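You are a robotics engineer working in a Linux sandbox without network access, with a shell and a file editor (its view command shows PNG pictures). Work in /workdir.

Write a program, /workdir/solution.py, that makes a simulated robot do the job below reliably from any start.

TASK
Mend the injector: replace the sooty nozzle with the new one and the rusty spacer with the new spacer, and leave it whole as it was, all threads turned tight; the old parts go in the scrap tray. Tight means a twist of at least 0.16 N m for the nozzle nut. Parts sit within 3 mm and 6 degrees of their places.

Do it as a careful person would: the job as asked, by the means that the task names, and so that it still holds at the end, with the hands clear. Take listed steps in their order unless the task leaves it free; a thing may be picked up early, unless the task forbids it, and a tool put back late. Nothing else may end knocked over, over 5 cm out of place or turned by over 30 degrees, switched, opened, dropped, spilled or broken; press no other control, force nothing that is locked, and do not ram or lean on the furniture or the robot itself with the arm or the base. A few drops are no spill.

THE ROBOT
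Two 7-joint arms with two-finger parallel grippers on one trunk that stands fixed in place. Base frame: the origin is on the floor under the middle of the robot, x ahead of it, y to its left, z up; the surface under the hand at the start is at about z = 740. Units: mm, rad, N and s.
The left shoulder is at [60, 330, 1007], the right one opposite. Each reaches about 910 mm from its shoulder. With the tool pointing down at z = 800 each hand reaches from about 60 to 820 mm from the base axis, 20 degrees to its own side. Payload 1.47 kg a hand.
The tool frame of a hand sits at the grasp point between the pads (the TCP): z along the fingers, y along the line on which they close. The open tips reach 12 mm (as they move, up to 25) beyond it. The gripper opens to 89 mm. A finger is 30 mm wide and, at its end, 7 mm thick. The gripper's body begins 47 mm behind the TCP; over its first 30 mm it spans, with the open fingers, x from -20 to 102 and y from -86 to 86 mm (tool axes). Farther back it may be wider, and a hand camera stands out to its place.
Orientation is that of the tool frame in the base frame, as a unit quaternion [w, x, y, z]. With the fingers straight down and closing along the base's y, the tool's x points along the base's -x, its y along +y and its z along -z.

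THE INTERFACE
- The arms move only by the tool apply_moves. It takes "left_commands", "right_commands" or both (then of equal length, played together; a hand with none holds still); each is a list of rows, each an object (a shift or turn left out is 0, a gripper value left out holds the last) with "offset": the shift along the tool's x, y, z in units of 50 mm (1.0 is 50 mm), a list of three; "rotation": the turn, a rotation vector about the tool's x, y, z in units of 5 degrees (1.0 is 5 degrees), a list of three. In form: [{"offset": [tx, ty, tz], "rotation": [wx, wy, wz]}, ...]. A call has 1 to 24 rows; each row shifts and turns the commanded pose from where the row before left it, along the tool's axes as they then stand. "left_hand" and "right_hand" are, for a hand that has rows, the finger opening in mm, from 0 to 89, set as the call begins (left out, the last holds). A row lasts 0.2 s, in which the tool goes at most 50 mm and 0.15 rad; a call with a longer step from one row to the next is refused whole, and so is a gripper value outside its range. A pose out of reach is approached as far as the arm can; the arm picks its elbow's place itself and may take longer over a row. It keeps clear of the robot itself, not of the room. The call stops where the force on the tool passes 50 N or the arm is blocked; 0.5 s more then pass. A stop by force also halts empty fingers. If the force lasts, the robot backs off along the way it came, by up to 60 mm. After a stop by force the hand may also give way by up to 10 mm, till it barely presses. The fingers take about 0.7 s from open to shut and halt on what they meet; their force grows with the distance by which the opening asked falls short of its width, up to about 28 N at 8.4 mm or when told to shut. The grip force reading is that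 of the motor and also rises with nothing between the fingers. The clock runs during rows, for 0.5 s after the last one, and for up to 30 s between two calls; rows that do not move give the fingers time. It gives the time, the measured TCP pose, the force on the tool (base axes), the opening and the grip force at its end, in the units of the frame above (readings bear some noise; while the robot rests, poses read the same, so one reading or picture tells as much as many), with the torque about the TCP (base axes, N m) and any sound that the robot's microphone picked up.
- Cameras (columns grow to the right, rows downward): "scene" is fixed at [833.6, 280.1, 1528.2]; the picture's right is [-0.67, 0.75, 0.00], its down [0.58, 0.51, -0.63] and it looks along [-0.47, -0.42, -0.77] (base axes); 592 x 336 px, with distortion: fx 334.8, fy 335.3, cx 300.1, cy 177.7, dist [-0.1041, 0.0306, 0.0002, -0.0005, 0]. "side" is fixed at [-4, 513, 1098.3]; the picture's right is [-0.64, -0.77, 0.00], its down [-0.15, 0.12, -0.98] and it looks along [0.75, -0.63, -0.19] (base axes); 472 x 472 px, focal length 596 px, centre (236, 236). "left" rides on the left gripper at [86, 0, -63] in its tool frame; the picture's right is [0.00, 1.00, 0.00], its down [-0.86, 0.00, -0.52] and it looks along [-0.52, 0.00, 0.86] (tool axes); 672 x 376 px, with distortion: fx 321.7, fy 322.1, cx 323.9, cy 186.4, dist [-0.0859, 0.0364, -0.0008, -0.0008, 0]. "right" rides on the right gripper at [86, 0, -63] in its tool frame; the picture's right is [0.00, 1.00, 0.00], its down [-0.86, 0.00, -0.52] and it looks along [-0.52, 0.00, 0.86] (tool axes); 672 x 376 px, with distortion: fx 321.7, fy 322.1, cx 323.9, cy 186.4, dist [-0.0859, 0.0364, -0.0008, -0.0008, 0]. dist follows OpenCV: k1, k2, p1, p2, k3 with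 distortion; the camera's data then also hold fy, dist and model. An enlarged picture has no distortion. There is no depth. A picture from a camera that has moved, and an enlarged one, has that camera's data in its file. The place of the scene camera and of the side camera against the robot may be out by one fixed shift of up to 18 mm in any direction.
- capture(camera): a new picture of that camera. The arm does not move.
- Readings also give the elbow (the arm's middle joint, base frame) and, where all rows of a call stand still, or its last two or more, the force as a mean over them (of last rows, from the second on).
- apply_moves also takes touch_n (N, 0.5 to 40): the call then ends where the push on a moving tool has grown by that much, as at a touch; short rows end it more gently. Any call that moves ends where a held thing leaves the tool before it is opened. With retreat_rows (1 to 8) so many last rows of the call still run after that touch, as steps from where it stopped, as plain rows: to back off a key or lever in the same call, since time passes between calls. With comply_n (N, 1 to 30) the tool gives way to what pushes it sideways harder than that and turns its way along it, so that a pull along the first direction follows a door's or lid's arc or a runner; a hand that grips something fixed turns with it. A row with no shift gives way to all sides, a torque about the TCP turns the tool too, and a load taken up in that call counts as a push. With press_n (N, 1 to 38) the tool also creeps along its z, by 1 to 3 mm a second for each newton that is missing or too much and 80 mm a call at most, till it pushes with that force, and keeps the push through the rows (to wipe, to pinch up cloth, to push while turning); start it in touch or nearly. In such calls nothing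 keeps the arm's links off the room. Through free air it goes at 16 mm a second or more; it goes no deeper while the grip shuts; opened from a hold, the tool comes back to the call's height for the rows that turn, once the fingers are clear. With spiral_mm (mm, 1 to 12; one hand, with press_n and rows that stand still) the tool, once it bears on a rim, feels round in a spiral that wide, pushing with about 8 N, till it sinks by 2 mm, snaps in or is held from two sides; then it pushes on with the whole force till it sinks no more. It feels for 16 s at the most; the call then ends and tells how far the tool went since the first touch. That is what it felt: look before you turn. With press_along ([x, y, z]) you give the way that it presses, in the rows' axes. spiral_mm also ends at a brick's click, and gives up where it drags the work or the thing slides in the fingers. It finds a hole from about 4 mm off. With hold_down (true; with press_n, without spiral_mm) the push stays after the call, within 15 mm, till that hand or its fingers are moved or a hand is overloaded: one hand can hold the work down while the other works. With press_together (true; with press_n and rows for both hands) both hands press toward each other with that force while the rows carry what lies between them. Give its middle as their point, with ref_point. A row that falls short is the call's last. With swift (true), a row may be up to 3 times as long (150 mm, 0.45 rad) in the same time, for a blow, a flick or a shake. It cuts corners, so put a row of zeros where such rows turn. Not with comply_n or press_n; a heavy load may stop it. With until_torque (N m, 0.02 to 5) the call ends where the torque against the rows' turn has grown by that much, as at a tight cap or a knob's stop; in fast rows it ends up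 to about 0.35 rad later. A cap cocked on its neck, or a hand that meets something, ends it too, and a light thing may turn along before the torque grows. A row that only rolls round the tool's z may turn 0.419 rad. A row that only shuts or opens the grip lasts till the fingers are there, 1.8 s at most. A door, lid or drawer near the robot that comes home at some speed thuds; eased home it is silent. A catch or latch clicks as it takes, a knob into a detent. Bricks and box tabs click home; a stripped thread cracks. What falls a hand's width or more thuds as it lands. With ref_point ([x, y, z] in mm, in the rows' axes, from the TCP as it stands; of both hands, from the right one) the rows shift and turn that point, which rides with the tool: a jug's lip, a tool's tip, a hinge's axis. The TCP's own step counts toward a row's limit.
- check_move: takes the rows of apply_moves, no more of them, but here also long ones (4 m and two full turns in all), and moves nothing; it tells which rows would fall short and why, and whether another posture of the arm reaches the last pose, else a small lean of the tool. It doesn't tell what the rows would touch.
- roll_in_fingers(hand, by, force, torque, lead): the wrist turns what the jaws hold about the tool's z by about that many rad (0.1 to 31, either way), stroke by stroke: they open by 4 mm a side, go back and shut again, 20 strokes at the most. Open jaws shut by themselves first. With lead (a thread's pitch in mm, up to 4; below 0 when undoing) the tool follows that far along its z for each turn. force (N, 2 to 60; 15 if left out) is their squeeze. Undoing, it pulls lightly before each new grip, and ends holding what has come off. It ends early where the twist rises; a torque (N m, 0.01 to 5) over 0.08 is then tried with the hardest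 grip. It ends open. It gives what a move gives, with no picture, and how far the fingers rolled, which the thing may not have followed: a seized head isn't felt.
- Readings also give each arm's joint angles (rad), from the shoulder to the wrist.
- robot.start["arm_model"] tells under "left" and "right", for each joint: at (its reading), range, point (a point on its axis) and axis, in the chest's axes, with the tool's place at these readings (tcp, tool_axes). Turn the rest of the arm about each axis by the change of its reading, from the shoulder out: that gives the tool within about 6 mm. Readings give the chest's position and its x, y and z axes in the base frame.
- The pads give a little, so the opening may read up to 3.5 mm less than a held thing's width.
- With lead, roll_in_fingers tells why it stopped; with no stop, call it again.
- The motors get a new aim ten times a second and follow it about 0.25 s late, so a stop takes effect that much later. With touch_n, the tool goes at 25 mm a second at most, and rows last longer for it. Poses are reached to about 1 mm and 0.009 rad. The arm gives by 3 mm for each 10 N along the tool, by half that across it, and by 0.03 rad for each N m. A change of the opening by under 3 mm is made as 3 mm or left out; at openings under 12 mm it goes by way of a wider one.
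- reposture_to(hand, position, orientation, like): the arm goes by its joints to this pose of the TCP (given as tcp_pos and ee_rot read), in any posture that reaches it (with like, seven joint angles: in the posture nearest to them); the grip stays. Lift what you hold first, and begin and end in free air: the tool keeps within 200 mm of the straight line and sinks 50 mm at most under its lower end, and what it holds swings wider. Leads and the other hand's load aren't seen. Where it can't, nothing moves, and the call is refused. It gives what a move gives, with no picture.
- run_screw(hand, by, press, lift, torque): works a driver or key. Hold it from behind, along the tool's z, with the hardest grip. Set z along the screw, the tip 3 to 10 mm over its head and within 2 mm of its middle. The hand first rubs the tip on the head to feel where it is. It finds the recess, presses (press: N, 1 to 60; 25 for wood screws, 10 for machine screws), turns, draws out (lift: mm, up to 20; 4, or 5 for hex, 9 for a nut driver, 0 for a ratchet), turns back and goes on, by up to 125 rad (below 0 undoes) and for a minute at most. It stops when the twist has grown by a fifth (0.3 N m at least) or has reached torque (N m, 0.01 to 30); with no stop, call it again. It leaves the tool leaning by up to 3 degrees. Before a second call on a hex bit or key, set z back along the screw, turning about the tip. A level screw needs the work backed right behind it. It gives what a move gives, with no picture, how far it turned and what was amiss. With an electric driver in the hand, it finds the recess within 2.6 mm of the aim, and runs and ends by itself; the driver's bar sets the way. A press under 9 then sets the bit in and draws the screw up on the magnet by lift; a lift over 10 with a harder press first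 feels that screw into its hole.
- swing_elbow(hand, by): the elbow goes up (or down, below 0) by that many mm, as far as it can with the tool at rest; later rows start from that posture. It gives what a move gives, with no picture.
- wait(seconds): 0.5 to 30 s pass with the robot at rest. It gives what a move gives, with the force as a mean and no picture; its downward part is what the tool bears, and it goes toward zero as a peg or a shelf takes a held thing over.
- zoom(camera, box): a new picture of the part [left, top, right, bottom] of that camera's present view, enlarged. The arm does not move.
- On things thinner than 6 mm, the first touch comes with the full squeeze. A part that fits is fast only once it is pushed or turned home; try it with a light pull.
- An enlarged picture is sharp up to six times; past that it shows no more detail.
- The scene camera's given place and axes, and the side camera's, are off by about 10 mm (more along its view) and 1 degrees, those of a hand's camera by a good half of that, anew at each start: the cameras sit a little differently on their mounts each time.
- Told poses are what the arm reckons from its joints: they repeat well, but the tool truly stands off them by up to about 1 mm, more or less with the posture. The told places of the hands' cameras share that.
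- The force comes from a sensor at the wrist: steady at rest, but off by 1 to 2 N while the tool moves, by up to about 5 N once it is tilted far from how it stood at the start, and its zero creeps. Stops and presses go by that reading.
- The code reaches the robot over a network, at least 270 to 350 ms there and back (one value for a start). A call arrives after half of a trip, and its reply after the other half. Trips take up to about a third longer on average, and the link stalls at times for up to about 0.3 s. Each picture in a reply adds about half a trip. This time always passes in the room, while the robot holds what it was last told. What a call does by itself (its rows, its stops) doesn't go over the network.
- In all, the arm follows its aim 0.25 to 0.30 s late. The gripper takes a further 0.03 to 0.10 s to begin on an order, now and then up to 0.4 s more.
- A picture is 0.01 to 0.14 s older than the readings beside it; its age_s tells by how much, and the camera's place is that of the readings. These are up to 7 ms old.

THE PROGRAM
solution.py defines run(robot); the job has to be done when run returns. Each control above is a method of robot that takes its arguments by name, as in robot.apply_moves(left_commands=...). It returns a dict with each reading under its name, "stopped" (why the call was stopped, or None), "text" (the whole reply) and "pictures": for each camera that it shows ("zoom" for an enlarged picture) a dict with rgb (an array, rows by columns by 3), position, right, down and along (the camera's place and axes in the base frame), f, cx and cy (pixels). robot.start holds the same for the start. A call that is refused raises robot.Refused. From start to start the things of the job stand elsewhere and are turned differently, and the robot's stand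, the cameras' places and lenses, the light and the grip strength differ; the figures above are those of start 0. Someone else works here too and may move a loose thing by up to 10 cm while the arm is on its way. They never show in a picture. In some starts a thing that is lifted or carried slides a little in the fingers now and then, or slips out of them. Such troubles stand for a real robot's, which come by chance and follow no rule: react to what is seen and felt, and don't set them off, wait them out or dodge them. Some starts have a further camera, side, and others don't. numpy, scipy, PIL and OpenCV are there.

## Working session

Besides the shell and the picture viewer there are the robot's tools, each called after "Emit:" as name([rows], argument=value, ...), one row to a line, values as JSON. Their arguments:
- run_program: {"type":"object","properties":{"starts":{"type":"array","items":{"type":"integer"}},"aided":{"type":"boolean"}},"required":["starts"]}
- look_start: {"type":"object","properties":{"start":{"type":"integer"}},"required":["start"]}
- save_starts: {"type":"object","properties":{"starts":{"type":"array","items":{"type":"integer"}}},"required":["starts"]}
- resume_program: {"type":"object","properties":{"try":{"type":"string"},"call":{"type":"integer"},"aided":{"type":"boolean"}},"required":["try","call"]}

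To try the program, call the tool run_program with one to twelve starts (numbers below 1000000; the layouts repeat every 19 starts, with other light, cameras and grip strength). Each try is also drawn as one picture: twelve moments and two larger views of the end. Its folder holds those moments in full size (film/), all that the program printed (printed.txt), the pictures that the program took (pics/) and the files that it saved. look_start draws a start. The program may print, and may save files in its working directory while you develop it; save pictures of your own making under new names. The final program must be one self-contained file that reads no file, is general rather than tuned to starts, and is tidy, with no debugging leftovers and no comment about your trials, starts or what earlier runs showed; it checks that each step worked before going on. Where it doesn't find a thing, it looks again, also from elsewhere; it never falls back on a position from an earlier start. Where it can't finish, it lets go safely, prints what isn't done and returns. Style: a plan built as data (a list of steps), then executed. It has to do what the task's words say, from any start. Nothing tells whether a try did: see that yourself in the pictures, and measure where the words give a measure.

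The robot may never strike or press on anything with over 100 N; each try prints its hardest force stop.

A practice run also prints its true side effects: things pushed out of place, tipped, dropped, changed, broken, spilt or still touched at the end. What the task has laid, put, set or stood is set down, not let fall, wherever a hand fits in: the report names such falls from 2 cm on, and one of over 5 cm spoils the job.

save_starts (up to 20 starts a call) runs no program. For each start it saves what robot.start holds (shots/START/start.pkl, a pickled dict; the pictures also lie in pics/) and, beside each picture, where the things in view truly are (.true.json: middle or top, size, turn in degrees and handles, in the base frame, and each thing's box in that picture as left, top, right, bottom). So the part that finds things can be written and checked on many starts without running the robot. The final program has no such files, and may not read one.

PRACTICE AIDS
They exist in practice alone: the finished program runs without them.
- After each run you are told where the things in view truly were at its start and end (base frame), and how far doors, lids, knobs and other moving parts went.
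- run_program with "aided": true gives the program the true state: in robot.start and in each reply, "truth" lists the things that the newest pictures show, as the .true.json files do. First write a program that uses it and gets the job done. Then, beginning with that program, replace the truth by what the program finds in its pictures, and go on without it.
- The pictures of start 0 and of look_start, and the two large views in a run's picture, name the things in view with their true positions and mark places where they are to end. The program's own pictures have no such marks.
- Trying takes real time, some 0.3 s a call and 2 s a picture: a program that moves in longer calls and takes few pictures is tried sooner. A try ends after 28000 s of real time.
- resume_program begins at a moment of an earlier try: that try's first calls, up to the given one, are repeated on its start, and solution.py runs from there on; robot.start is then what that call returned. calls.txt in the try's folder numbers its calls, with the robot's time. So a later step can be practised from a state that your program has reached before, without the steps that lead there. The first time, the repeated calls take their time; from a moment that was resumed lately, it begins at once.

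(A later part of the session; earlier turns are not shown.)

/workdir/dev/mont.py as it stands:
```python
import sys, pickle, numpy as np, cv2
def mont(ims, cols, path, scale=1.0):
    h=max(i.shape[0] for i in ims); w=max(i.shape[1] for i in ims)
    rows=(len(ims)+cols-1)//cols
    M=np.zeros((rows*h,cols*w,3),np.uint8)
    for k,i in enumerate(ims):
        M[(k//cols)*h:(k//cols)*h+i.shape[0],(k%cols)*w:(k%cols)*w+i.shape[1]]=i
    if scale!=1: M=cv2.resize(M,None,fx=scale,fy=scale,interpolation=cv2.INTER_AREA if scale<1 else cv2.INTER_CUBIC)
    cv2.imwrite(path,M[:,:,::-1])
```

```bash
cd /workdir; cat runs/006_start0/printed.txt | cut -c1-420; ls runs/006_start0/
```

```text
GO [579. -68. 930.] t 247.8 p [579.2 -67.8 928.8] rot [0.11 0.23 0.  ] F [0.4, 0.2, 0.4] T [-0.03, 0.04, 0.0] open 44.8 0.1 j7 -2.522 []
GO [579. -68. 800.] t 249.5 p [579.  -67.1 799.7] rot [0.11 0.11 0.  ] F [0.4, 0.4, 0.8] T [-0.03, 0.06, -0.01] open 49.7 0.1 j7 -2.456 []
   cam in tool [ 86.63   0.23 -62.53] [-516.81    1.69  856.07] [   1.3 1000.    -1.2]
   cam in tool [ 86.63   0.33 -62.73] [-516.81    1.89  856.07] [   1.3 1000.    -1.4]
GO [579. -68. 767.] t 251.7 p [578.1 -67.1 766.3] rot [0.11 0.23 0.11] F [0.4, -0.1, 0.2] T [0.02, 0.05, 0.0] open 49.7 0.1 j7 -2.435 []
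GRIP 0 t 253.1 p [578.5 -67.4 766.6] rot [0.11 0.11 0.  ] F [0.44, 0.05, 0.31] T [-0.02, 0.06, -0.01] open 23.2 27.5 j7 -2.435 []
   cam in tool [ 86.03   0.73 -63.03] [-516.61    1.89  856.17] [   1.4 1000.    -1.3]
GO [579. -68. 900.] t 255.8 p [578.4 -67.8 898.6] rot [0.11 0.34 0.  ] F [0.6, 0.3, -0.4] T [-0.04, 0.08, -0.01] open 23.2 28.0 j7 -2.505 []
   cam in tool [ 85.98   0.83 -63.38] [-520.23    1.59  854.  ] [   1.51 1000.     -0.99]
GO [475. -30. 900.] t 257.9 p [474.8 -29.9 899.6] rot [0.11 0.11 0.  ] F [0.8, 0.1, -0.3] T [-0.01, 0.11, 0.0] open 23.2 27.6 j7 -2.393 []
GO [475. -30. 887.] t 259.3 p [475.  -30.  885.9] rot [0.11 0.11 0.  ] F [0.42, 0.4, -0.08] T [-0.03, 0.03, 0.0] open 23.2 27.8 j7 -2.382 []
   cam in tool [ 86.13   0.43 -63.43] [-516.41    1.69  856.37] [   1.4 1000.    -1.1]
   TRUE new spacer [475.0, -31.0, 866.0] 163.0 0 [860.0, 872.0]
GO [475. -30. 858.] t 265.0 p [474.6 -29.4 861.6] rot [0.23 0.11 0.  ] F [0.4, 0.8, 0.7] T [-0.03, 0.05, 0.0] open 23.2 28.1 j7 -2.356 ["stopped in row 20 (right hand): the force on the tool changed by as much as was asked; the commanded pose now lies on the row's line, as far along as the tool got"]
STILL {} t 266.5 p [474.6 -29.4 861.6] rot [0.11 0.11 0.  ] F [0.36, 0.39, 0.78] T [-0.02, 0.09, 0.0] open 23.2 27.9 j7 -2.356 []
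   TRUE new spacer [475.0, -30.0, 841.0] 163.0 0 [835.0, 847.0]
GRIP 40 t 267.9 p [474.6 -29.4 861.5] rot [0.11 0.11 0.  ] F [0.48, 0.25, 0.67] T [-0.04, 0.08, 0.0] open 39.7 0.1 j7 -2.356 []
GO [475. -30. 900.] t 269.2 p [474.7 -30.4 899.6] rot [0.23 0.11 0.  ] F [0.8, 0.2, 0.2] T [-0.03, 0.11, 0.0] open 39.7 0.1 j7 -2.395 []
   cam in tool [ 85.93   1.25 -63.42] [-516.61    0.57  856.28] [   1.4  1000.01    0.2 ]
   TRUE new spacer [475.0, -30.0, 841.0] 163.0 0 [835.0, 847.0]
GO [449. 122. 900.] t 271.5 p [449.4 121.3 900.1] rot [ 0.    0.11 -0.11] F [0.5, 0.0, 0.4] T [0.0, 0.05, -0.01] open 39.7 0.1 j7 -2.072 []
GO [449. 122. 830.] t 272.7 p [448.1 122.  830.3] rot [0.11 0.11 0.  ] F [0.3, 0.5, 0.7] T [-0.06, 0.02, 0.01] open 49.7 0.0 j7 -2.032 []
   cam in tool [ 85.93   0.43 -62.83] [-516.71    1.59  856.17] [   1.2 1000.    -1.2]
   cam in tool [ 85.93   0.53 -62.93] [-516.51    1.69  856.27] [   1.1 1000.    -1.4]
GO [449. 122. 768.] t 274.9 p [448.6 122.2 768.8] rot [0.23 0.11 0.  ] F [0.3, 0.4, 0.8] T [-0.04, 0.03, 0.02] open 49.7 0.2 j7 -1.995 []
GRIP 0 t 276.4 p [448.1 122.  768.4] rot [0.11 0.23 0.  ] F [0.0, 0.08, 0.5] T [-0.01, -0.01, 0.0] open 23.5 28.0 j7 -1.995 []
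   cam in tool [ 86.45   0.23 -62.65] [-517.73    1.79  855.54] [   1.31 1000.     -1.29]
GO [449. 122. 900.] t 278.8 p [449.  122.2 873.6] rot [0.23 0.11 0.  ] F [0.6, 0.5, 0.3] T [-0.06, 0.06, 0.0] open 0.0 23.0 j7 -2.054 ['stopped in row 6 (right hand): the held thing left the tool; the commanded pose is now the measured one']
   cam in tool [ 86.23   0.65 -62.83] [-516.61    0.87  856.28] [   1.8  1000.01    0.1 ]
GO [475. -30. 900.] t 281.1 p [475.  -29.7 899.9] rot [0.34 0.11 0.11] F [0.4, 0.6, 0.1] T [-0.08, 0.06, 0.0] open 0.0 23.1 j7 -2.386 []
GO [475. -30. 888.] t 282.5 p [475.  -29.8 887.4] rot [0.11 0.11 0.  ] F [0.5, 0.38, 0.33] T [-0.06, 0.06, 0.01] open 0.0 22.9 j7 -2.372 []
   cam in tool [ 86.23   0.33 -63.13] [-516.81    1.79  856.17] [   1.6 1000.    -1.1]
   TRUE new spacer [475.0, -30.0, 841.0] 163.0 0 [835.0, 847.0]
   TRUE new nozzle [476.0, 152.0, 752.0] -41.0 90 [736.0, 768.0]
GO [475. -30. 870.] t 285.8 p [475.1 -29.7 879.6] rot [0.11 0.11 0.  ] F [0.3, 0.2, 0.9] T [-0.05, 0.06, 0.0] open 0.0 22.9 j7 -2.365 ["stopped in row 8 (right hand): the force on the tool changed by as much as was asked; the commanded pose now lies on the row's line, as far along as the tool got"]
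STILL {} t 287.2 p [475.1 -29.7 879.6] rot [0.11 0.11 0.  ] F [0.56, 0.22, 0.6] T [-0.02, 0.11, 0.0] open 0.0 23.2 j7 -2.365 []
   TRUE new spacer [475.0, -30.0, 841.0] 163.0 0 [835.0, 847.0]
   TRUE new nozzle [476.0, 152.0, 752.0] -41.0 90 [736.0, 768.0]
GRIP 40 t 288.7 p [475.1 -29.7 879.6] rot [0.11 0.11 0.  ] F [0.64, 0.19, 0.62] T [-0.03, 0.09, 0.0] open 40.0 0.0 j7 -2.365 []
GO [475. -30. 940.] t 290.3 p [475.4 -30.1 940.2] rot [0.23 0.11 0.  ] F [0.6, 0.4, 0.4] T [-0.06, 0.09, 0.0] open 40.0 0.1 j7 -2.416 []
   cam in tool [ 86.33   0.55 -62.63] [-517.01   -0.23  855.97] [   1.4 1000.     1.2]
   TRUE new spacer [475.0, -30.0, 841.0] 163.0 0 [835.0, 847.0]
   TRUE new nozzle [476.0, 152.0, 752.0] -41.0 90 [736.0, 768.0]
   TRUE nozzle nut [379.0, -131.0, 765.0] 105.0 0 [740.0, 791.0]
GO [ 379. -131.  940.] t 292.4 p [ 379.2 -131.3  940.1] rot [0.23 0.   0.  ] F [0.4, 0.4, 0.3] T [-0.05, 0.07, 0.0] open 40.0 0.1 j7 -2.759 []
GO [ 379. -131.  830.] t 294.0 p [ 378.9 -129.9  829.7] rot [0.11 0.23 0.11] F [0.7, 0.7, 0.3] T [-0.09, 0.08, 0.01] open 59.9 0.1 j7 -2.648 []
   cam in tool [ 86.45   0.5  -62.95] [-518.43    0.75  855.14] [   0.21 1000.01   -0.7 ]
   TRUE nozzle nut [379.0, -131.0, 765.0] 105.0 0 [740.0, 791.0]
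GO [ 379. -131.  780.] t 295.7 p [ 378.6 -129.9  779.6] rot [0.11 0.11 0.  ] F [0.5, 0.5, 0.2] T [-0.06, 0.05, -0.01] open 59.9 0.1 j7 -2.505 []
GRIP 0 t 297.7 p [ 378.3 -129.8  780.3] rot [0.11 0.11 0.11] F [0.4, 0.49, 0.52] T [-0.09, 0.05, 0.01] open 33.5 28.0 j7 -2.506 []
   cam in tool [ 86.32   0.9  -62.83] [-517.32    0.35  855.77] [  -0.4 1000.    -0.7]
GO [ 379. -131.  960.] t 300.8 p [ 378.7 -131.4  959.3] rot [0.11 0.11 0.11] F [0.6, 0.6, -1.6] T [-0.08, 0.08, -0.01] open 33.5 28.4 j7 -2.768 []
   cam in tool [ 86.13   0.8  -63.53] [-517.02   -0.35  855.97] [  -0.4 1000.     0.2]
GO [475. -30. 960.] t 303.7 p [475.  -30.1 960.1] rot [0.11 0.11 0.  ] F [0.7, 0.2, -1.7] T [-0.03, 0.09, 0.0] open 33.5 28.0 j7 -2.423 []
GO [475. -30. 945.] t 305.1 p [474.8 -30.6 945.6] rot [0.11 0.11 0.  ] F [0.66, 0.14, -1.83] T [-0.01, 0.04, 0.01] open 33.5 27.7 j7 -2.417 []
   cam in tool [ 86.13   0.43 -62.93] [-516.61    1.59  856.17] [   1.6 1000.    -0.9]
   TRUE new spacer [475.0, -30.0, 841.0] 163.0 0 [835.0, 847.0]
   TRUE new nozzle [476.0, 152.0, 752.0] -41.0 90 [736.0, 768.0]
   TRUE nozzle nut [476.0, -31.0, 931.0] 105.0 0 [905.0, 956.0]
GO [475. -30. 860.] t 313.4 p [474.1 -29.  869.7] rot [0.11 0.11 0.11] F [-1.0, 2.0, 0.2] T [-0.03, 0.07, 0.02] open 33.5 27.8 j7 -2.347 ["stopped in row 4 (right hand): the force on the tool changed by as much as was asked; the commanded pose now lies on the row's line, as far along as the tool got"]
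STILL {} t 314.9 p [474.1 -29.  869.7] rot [0.11 0.11 0.11] F [-1.13, 1.98, 0.68] T [-0.02, 0.04, 0.0] open 33.5 27.7 j7 -2.347 []
   TRUE new spacer [475.0, -30.0, 841.0] 163.0 0 [835.0, 847.0]
   TRUE new nozzle [476.0, 152.0, 752.0] -41.0 90 [736.0, 768.0]
   TRUE nozzle nut [475.0, -30.0, 855.0] 105.0 0 [829.0, 880.0]
ROLL {'by': 31, 'force': 25, 'lead': 1.5, 'torque': 0.25} t 383.3 p [475.  -28.9 864.1] rot [-0.48 -0.48 59.33] F [0.53, 0.19, 0.52] T [-0.03, 0.07, 0.0] open 51.6 0.1 j7 2.737 ['fingers rolled: 20.944', 'strokes: 7']
   TRUE new spacer [475.0, -30.0, 841.0] 163.0 0 [835.0, 847.0]
   TRUE new nozzle [476.0, 152.0, 752.0] -41.0 90 [736.0, 768.0]
   TRUE nozzle nut [475.0, -30.0, 850.0] -16.0 0 [824.0, 875.0]
ROLL {'by': 31, 'force': 25, 'lead': 1.5, 'torque': 0.25} t 418.8 p [475.2 -28.9 863.8] rot [  -0.14   -0.28 -118.25] F [0.22, 0.45, 0.08] T [-0.05, 0.03, -0.01] open 51.6 0.1 j7 -0.354 ['fingers rolled: 4.049', 'strokes: 4', 'stopped: the twist at the wrist rose to the torque asked for']
   TRUE new spacer [475.0, -30.0, 841.0] 163.0 0 [835.0, 847.0]
   TRUE new nozzle [476.0, 152.0, 752.0] -41.0 90 [736.0, 768.0]
   TRUE nozzle nut [475.0, -30.0, 849.0] 106.0 0 [823.0, 874.0]
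calls.txt
film
film.png
log.pkl
pics
printed.txt
solution.py
```

```bash
cd /workdir; cat > dev/show.py <<'E'
import sys,glob; sys.path.insert(0,'/workdir/dev')
from mont import *
run=sys.argv[1]; sel=sys.argv[2:] 
fs=sorted(glob.glob(f'/workdir/runs/{run}*/pics/*.png'))
fs=[f for f in fs if not f.split('/')[-1].startswith('000')]
if sel:
    lo,hi=int(sel[0]),int(sel[1]); fs=[f for f in fs if lo<=int(f.split('/')[-1].split('_')[0])<=hi]
ims=[]
for f in fs:
    i=cv2.imread(f)[:,:,::-1].copy()
    if i.shape[0]>378: i=cv2.resize(i,(378,378))
    cv2.putText(i,f.split('/')[-1],(5,20),0,0.6,(255,255,0),2); ims.append(i)
print(len(ims))
mont(ims,3 if len(ims)<=12 else 4,'/workdir/view/a.png',1.0 if len(ims)<=12 else 0.7)
E
python3 dev/show.py 006
```

```text
22
```

View /workdir/view/a.png

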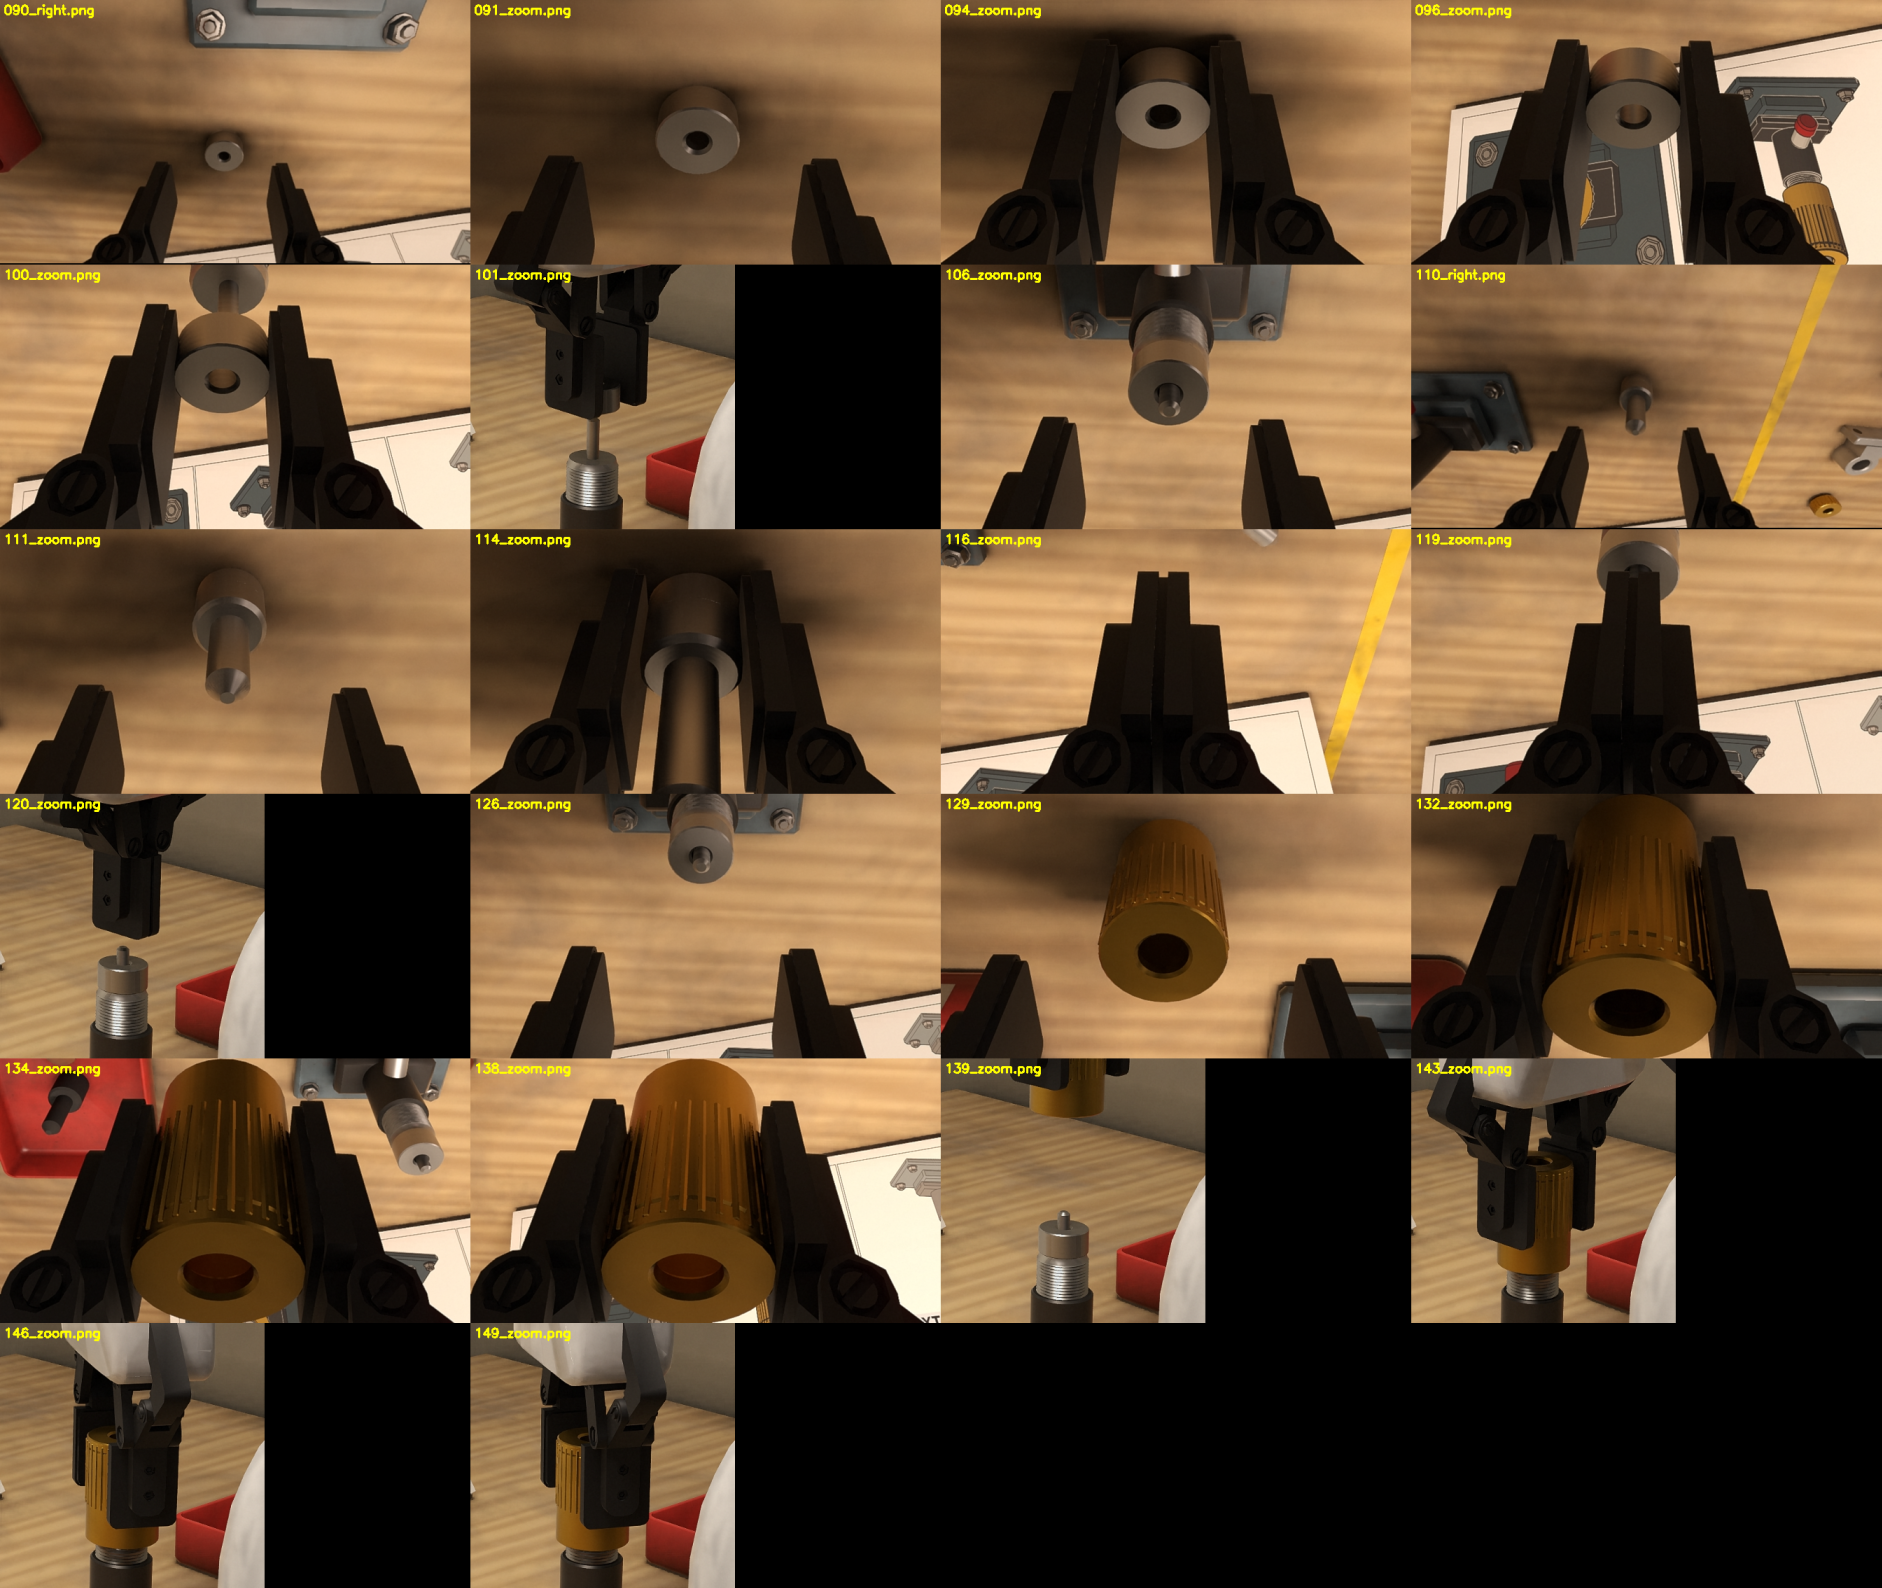

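```bash
cd /workdir; cat > dev/col.py <<'E'
import sys,json; sys.path.insert(0,'/workdir/dev')
from mont import *
def chroma(rgb,sig=0.8):
    f=cv2.GaussianBlur(rgb.astype(np.float32),(0,0),sig)+6
    L=np.log(f)
    return L.mean(2),L[...,0]-L[...,1],L[...,1]-L[...,2]
ims=[]
for i in [0,3,4,5,9,11]:
    s=pickle.load(open(f'shots/{i}/start.pkl','rb'))
    rgb=s['pictures']['left']['rgb']
    l,a,b=chroma(rgb)
    m=(a>0.1)&(b>0.2)&(a<0.6)&(b<0.8)&(l>4)
    print(i,np.percentile(a[m],[5,50,95]),np.percentile(b[m],[5,50,95]),np.percentile(l[m],[5,50,95]))
    a0,b0=np.median(a[m]),np.median(b[m])
    g=lambda x:cv2.applyColorMap(np.clip(128+x*300,0,255).astype(np.uint8),cv2.COLORMAP_JET)[:,:,::-1]
    ims+=[rgb[:260],g(a-a0)[:260],g(b-b0)[:260]]
mont(ims,3,'view/a.png',0.9)
E
python3 dev/col.py
```

```text
0 [0.19732563 0.26919532 0.3087698 ] [0.26753323 0.38184762 0.44396451] [4.40592568 4.84562039 5.06179521]
3 [0.17246642 0.2452805  0.28973231] [0.25923362 0.39206553 0.45062423] [4.63050506 4.9912734  5.16384549]
4 [0.17802501 0.20585012 0.2510221 ] [0.2522378  0.2991991  0.36695671] [4.4240818  4.84762096 5.01638103]
5 [0.18307853 0.2203486  0.25726521] [0.270311  0.3374095 0.3973664] [4.39173245 4.81407166 4.98976696]
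9 [0.16837854 0.19591713 0.23354816] [0.22810006 0.2752018  0.35331037] [4.25371232 4.80884695 4.96455092]
11 [0.18451967 0.22684336 0.26372137] [0.27511292 0.35324717 0.41542044] [4.21931496 4.72794104 4.90781012]
```

View /workdir/view/a.png

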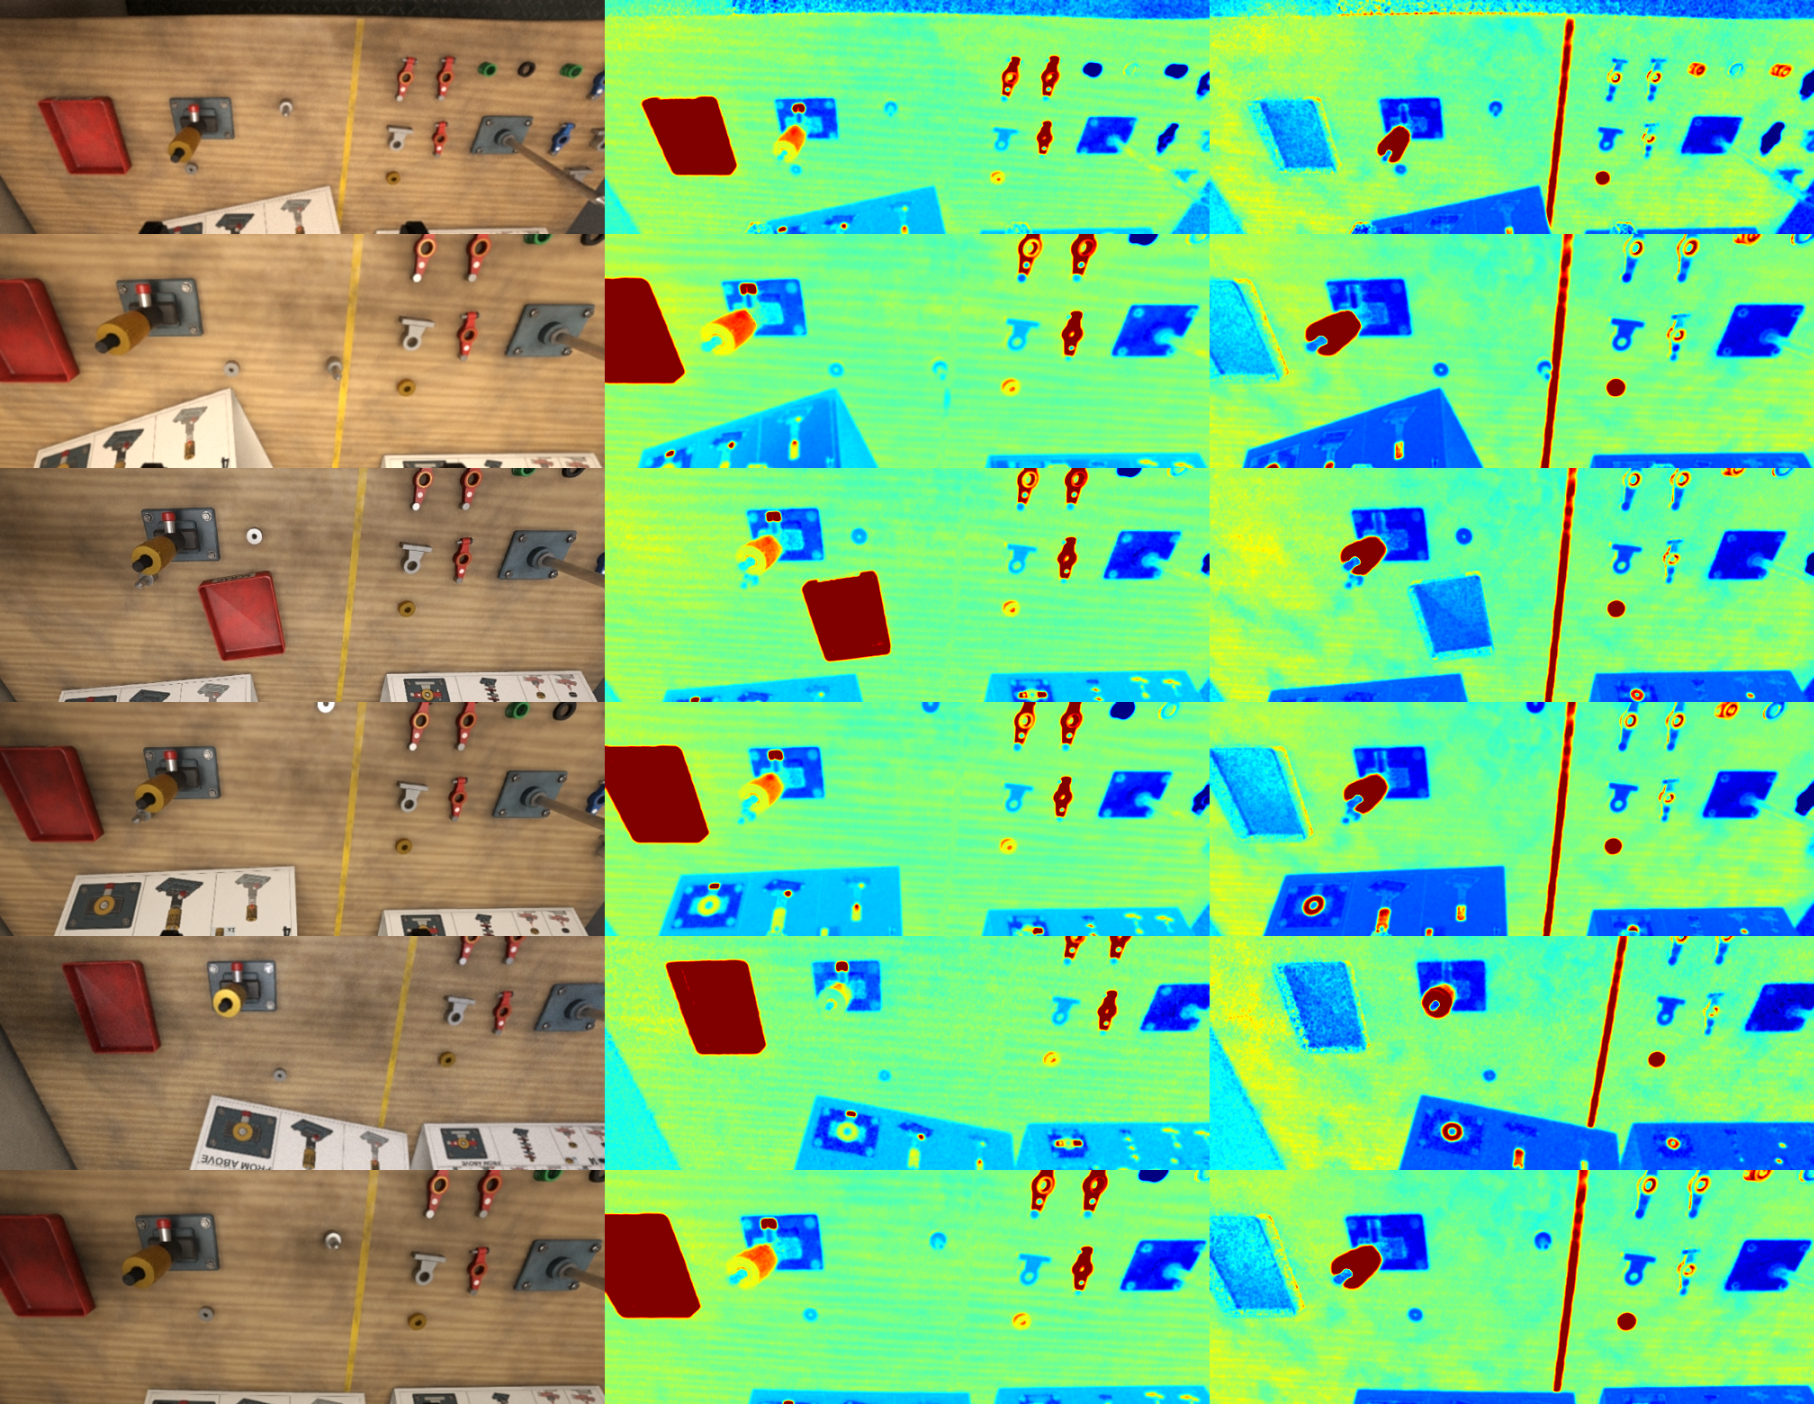

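```bash
cd /workdir; cat > dev/base2.py <<'E'
import numpy as np, cv2, pickle, time
from scipy.spatial.transform import Rotation as Ro
np.set_printoptions(precision=2,suppress=True,linewidth=200)
def rot(v): return Ro.from_rotvec(v).as_matrix()
def attitude(yaw,lean=0.): return rot([0,0,yaw])@np.diag([-1.,1,-1])@rot([0,lean,0])
def wrap(a): return (a+np.pi)%(2*np.pi)-np.pi
class H:
    def __init__(s,b,side):
        s.b=b; s.side=side; s.sh=np.array([60,330 if side=='left' else -330]); s.sign=-1 if side=='left' else 1; s.sync()
    def pose(s):
        r=s.b.r; q=r[s.side+'_ee_rot']
        return np.array(r[s.side+'_tcp_pos'],float),Ro.from_quat(list(q[1:])+[q[0]]).as_matrix()
    def sync(s): s.p,s.R=s.pose()
    def az(s,p): return np.arctan2(p[1]-s.sh[1],p[0]-s.sh[0])
    def yaw_at(s,p,j7): return s.az(p)-np.pi-s.sign*j7
    def show(s,tag=''):
        r=s.b.r; h=s.side; p,R=s.pose()
        extra=[l[:230] for l in r['text'].split('\n') if not l.startswith(('left_','right_','time','chest','right joints','left joints'))]
        print(h[0],tag,'t',r['time'],'p',p,'yaw %.2f'%np.arctan2(-R[0,1],R[1,1]),'z',R[:,2]*100,'F',r.get(h+'_mean force',r[h+'_contact_force']),'T',r[h+'_ft_torque'],'open',r[h+'_opening'],r[h+'_gripper_force'],'j7',r[h+'_joint angles'][6],'elb',r[h+'_elbow'],extra)
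    def go(s,p,yaw=None,lean=0.,step=35,pad=0,opening=None,**kw):
        p=np.array(p,float); h=s.side
        y0=np.arctan2(-s.R[0,1],s.R[1,1]); l0=Ro.from_matrix(attitude(y0).T@s.R).as_rotvec()[1]
        if yaw is None: yaw=y0
        j=s.b.r[h+'_joint angles'][6]; daz=s.az(p)-s.az(s.p)
        dy=wrap(yaw-y0)
        if abs(dy)>0.05 or abs(daz)>0.3:
            dy=daz-s.sign*(wrap(j+s.sign*(daz-dy))-j)
        n=int(max(np.ceil(np.linalg.norm(p-s.p)/step),np.ceil(np.hypot(dy,lean-l0)/0.13),1))
        rows=[]; pp,RR=s.p,s.R
        for k in range(1,n+1):
            pk=s.p+(p-s.p)*k/n; Rk=attitude(y0+dy*k/n,l0+(lean-l0)*k/n)
            rows.append({'offset':list(RR.T@(pk-pp)/50),'rotation':list(np.degrees(Ro.from_matrix(RR.T@Rk).as_rotvec())/5)}); pp,RR=pk,Rk
        rows+=[{}]*pad
        if opening is not None: kw[h+'_hand']=opening
        for k in range(0,len(rows),24):
            r=s.b.up(s.b.robot.apply_moves(**{h+'_commands':rows[k:k+24]},**kw))
            if r['stopped']: break
        m,M=s.pose()
        if r['stopped'] or np.linalg.norm(m-p)>3: s.sync()
        else: s.p=pp+0.4*(m-pp); s.R=RR@rot(0.3*Ro.from_matrix(RR.T@M).as_rotvec())
        s.show('GO %s %.2f'%(p,yaw))
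        return r
    def grip(s,w,n=1,**kw):
        r=s.b.up(s.b.robot.apply_moves(**{s.side+'_commands':[{}]*n,s.side+'_hand':w},**kw)); s.show('GRIP %s'%w); return r
    def still(s,n=3,**kw):
        r=s.b.up(s.b.robot.apply_moves(**{s.side+'_commands':[{}]*n},**kw)); s.show('STILL %s'%kw)
        if kw: s.sync()
        return r
    def roll(s,**kw):
        r=s.b.up(s.b.robot.roll_in_fingers(hand=s.side,**kw)); s.show('ROLL %s'%kw); s.sync(); return r
    def zoom(s,box,tag=''):
        r=s.b.up(s.b.robot.zoom(camera=s.side,box=[float(x) for x in box])); pic=r['pictures']['zoom']
        s.b.log.append(dict(tag=tag,cam=s.side,pic=pic,truth=dict(s.b.truth),r={k:v for k,v in s.b.r.items() if k not in('pictures','truth')})); return pic
    def wide(s,tag=''): return s.zoom([0,0,672,376],tag)
    def look(s,P,half,tag=''):
        p,R=s.pose(); q=R.T@(np.array(P)-p)-[86,0,-63]
        d=q@[-0.517,0,0.856]; u=324+322*q[1]/d; v=186+322*(q@[-0.856,0,-0.517])/d; w=322*half/d
        return s.zoom([max(u-w,0),max(v-w,0),min(u+w,672),min(v+w,376)],tag)
class B:
    def __init__(s,robot):
        s.robot=robot; s.r=robot.start; s.truth={}; s.up(robot.start); s.log=[]; s.L=H(s,'left'); s.R=H(s,'right')
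    def up(s,r):
        if 'left_tcp_pos' in r: s.r=r
        for t in r.get('truth',[]):
            if 'centre' in t: s.truth[t['name']]=t
        return r
    def save(s): pickle.dump(s.log,open('log.pkl','wb'))
    def at(s,n): return np.array(s.truth[n]['centre'])
    def tr(s,*names):
        for n,t in s.truth.items():
            if any(k in n for k in names): print('   TRUE',n,t['centre'],t['yaw'],t['tilt'],t['foot_top_z'])
E
cat dev/base2.py > solution.py; cat >> solution.py <<'E'
def run(robot):
    b=B(robot); L,R=b.L,b.R
    t0=time.time()
    for x in (450,280):
        for h,y in ((L,200),(R,-200)):
            p=[x,y,1130]; h.go(p,h.yaw_at(p,-2.5)); h.wide('survey')
    c=b.at('nozzle nut')
    for h,o in ((R,L),(L,R)):
        p=[280,330*-o.sign,1130]; o.go(p,o.yaw_at(p,-2.4))
        for dz,dx,dy,j in ((200,0,0,-2.4),(100,0,0,-2.4),(100,0,0,-0.8),(100,0,0,0.8),(100,0,0,2.4),(200,0,0,2.4),(200,-60,-90*h.sign,0.8),(200,-60,-90*h.sign,-0.8),(200,-90,0,-2.4)):
            p=c+[dx,dy,dz]; h.go(p,h.yaw_at(p,j)); h.look(c+[0,0,12],48,'calib')
        for n in ('new spacer','new nozzle'):
            q=b.at(n)
            if (q[1]>50)==(h is L):
                for j in (-2.4,-1.2):
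                    p=np.r_[q[:2],960]; h.go(p,h.yaw_at(p,j)); h.wide('hover '+n); h.look(q,40,'hover '+n)
        p=c+[0,0,100]; h.go(p,h.yaw_at(p,-2.4),opening=20)
        h.go(c+[0,0,62]); h.go(c+[0,0,40],touch_n=2,step=1); h.still(); h.go(c+[0,0,200],opening=89)
    print('real',time.time()-t0)
    b.save()
E
```

```text
(no output)
```

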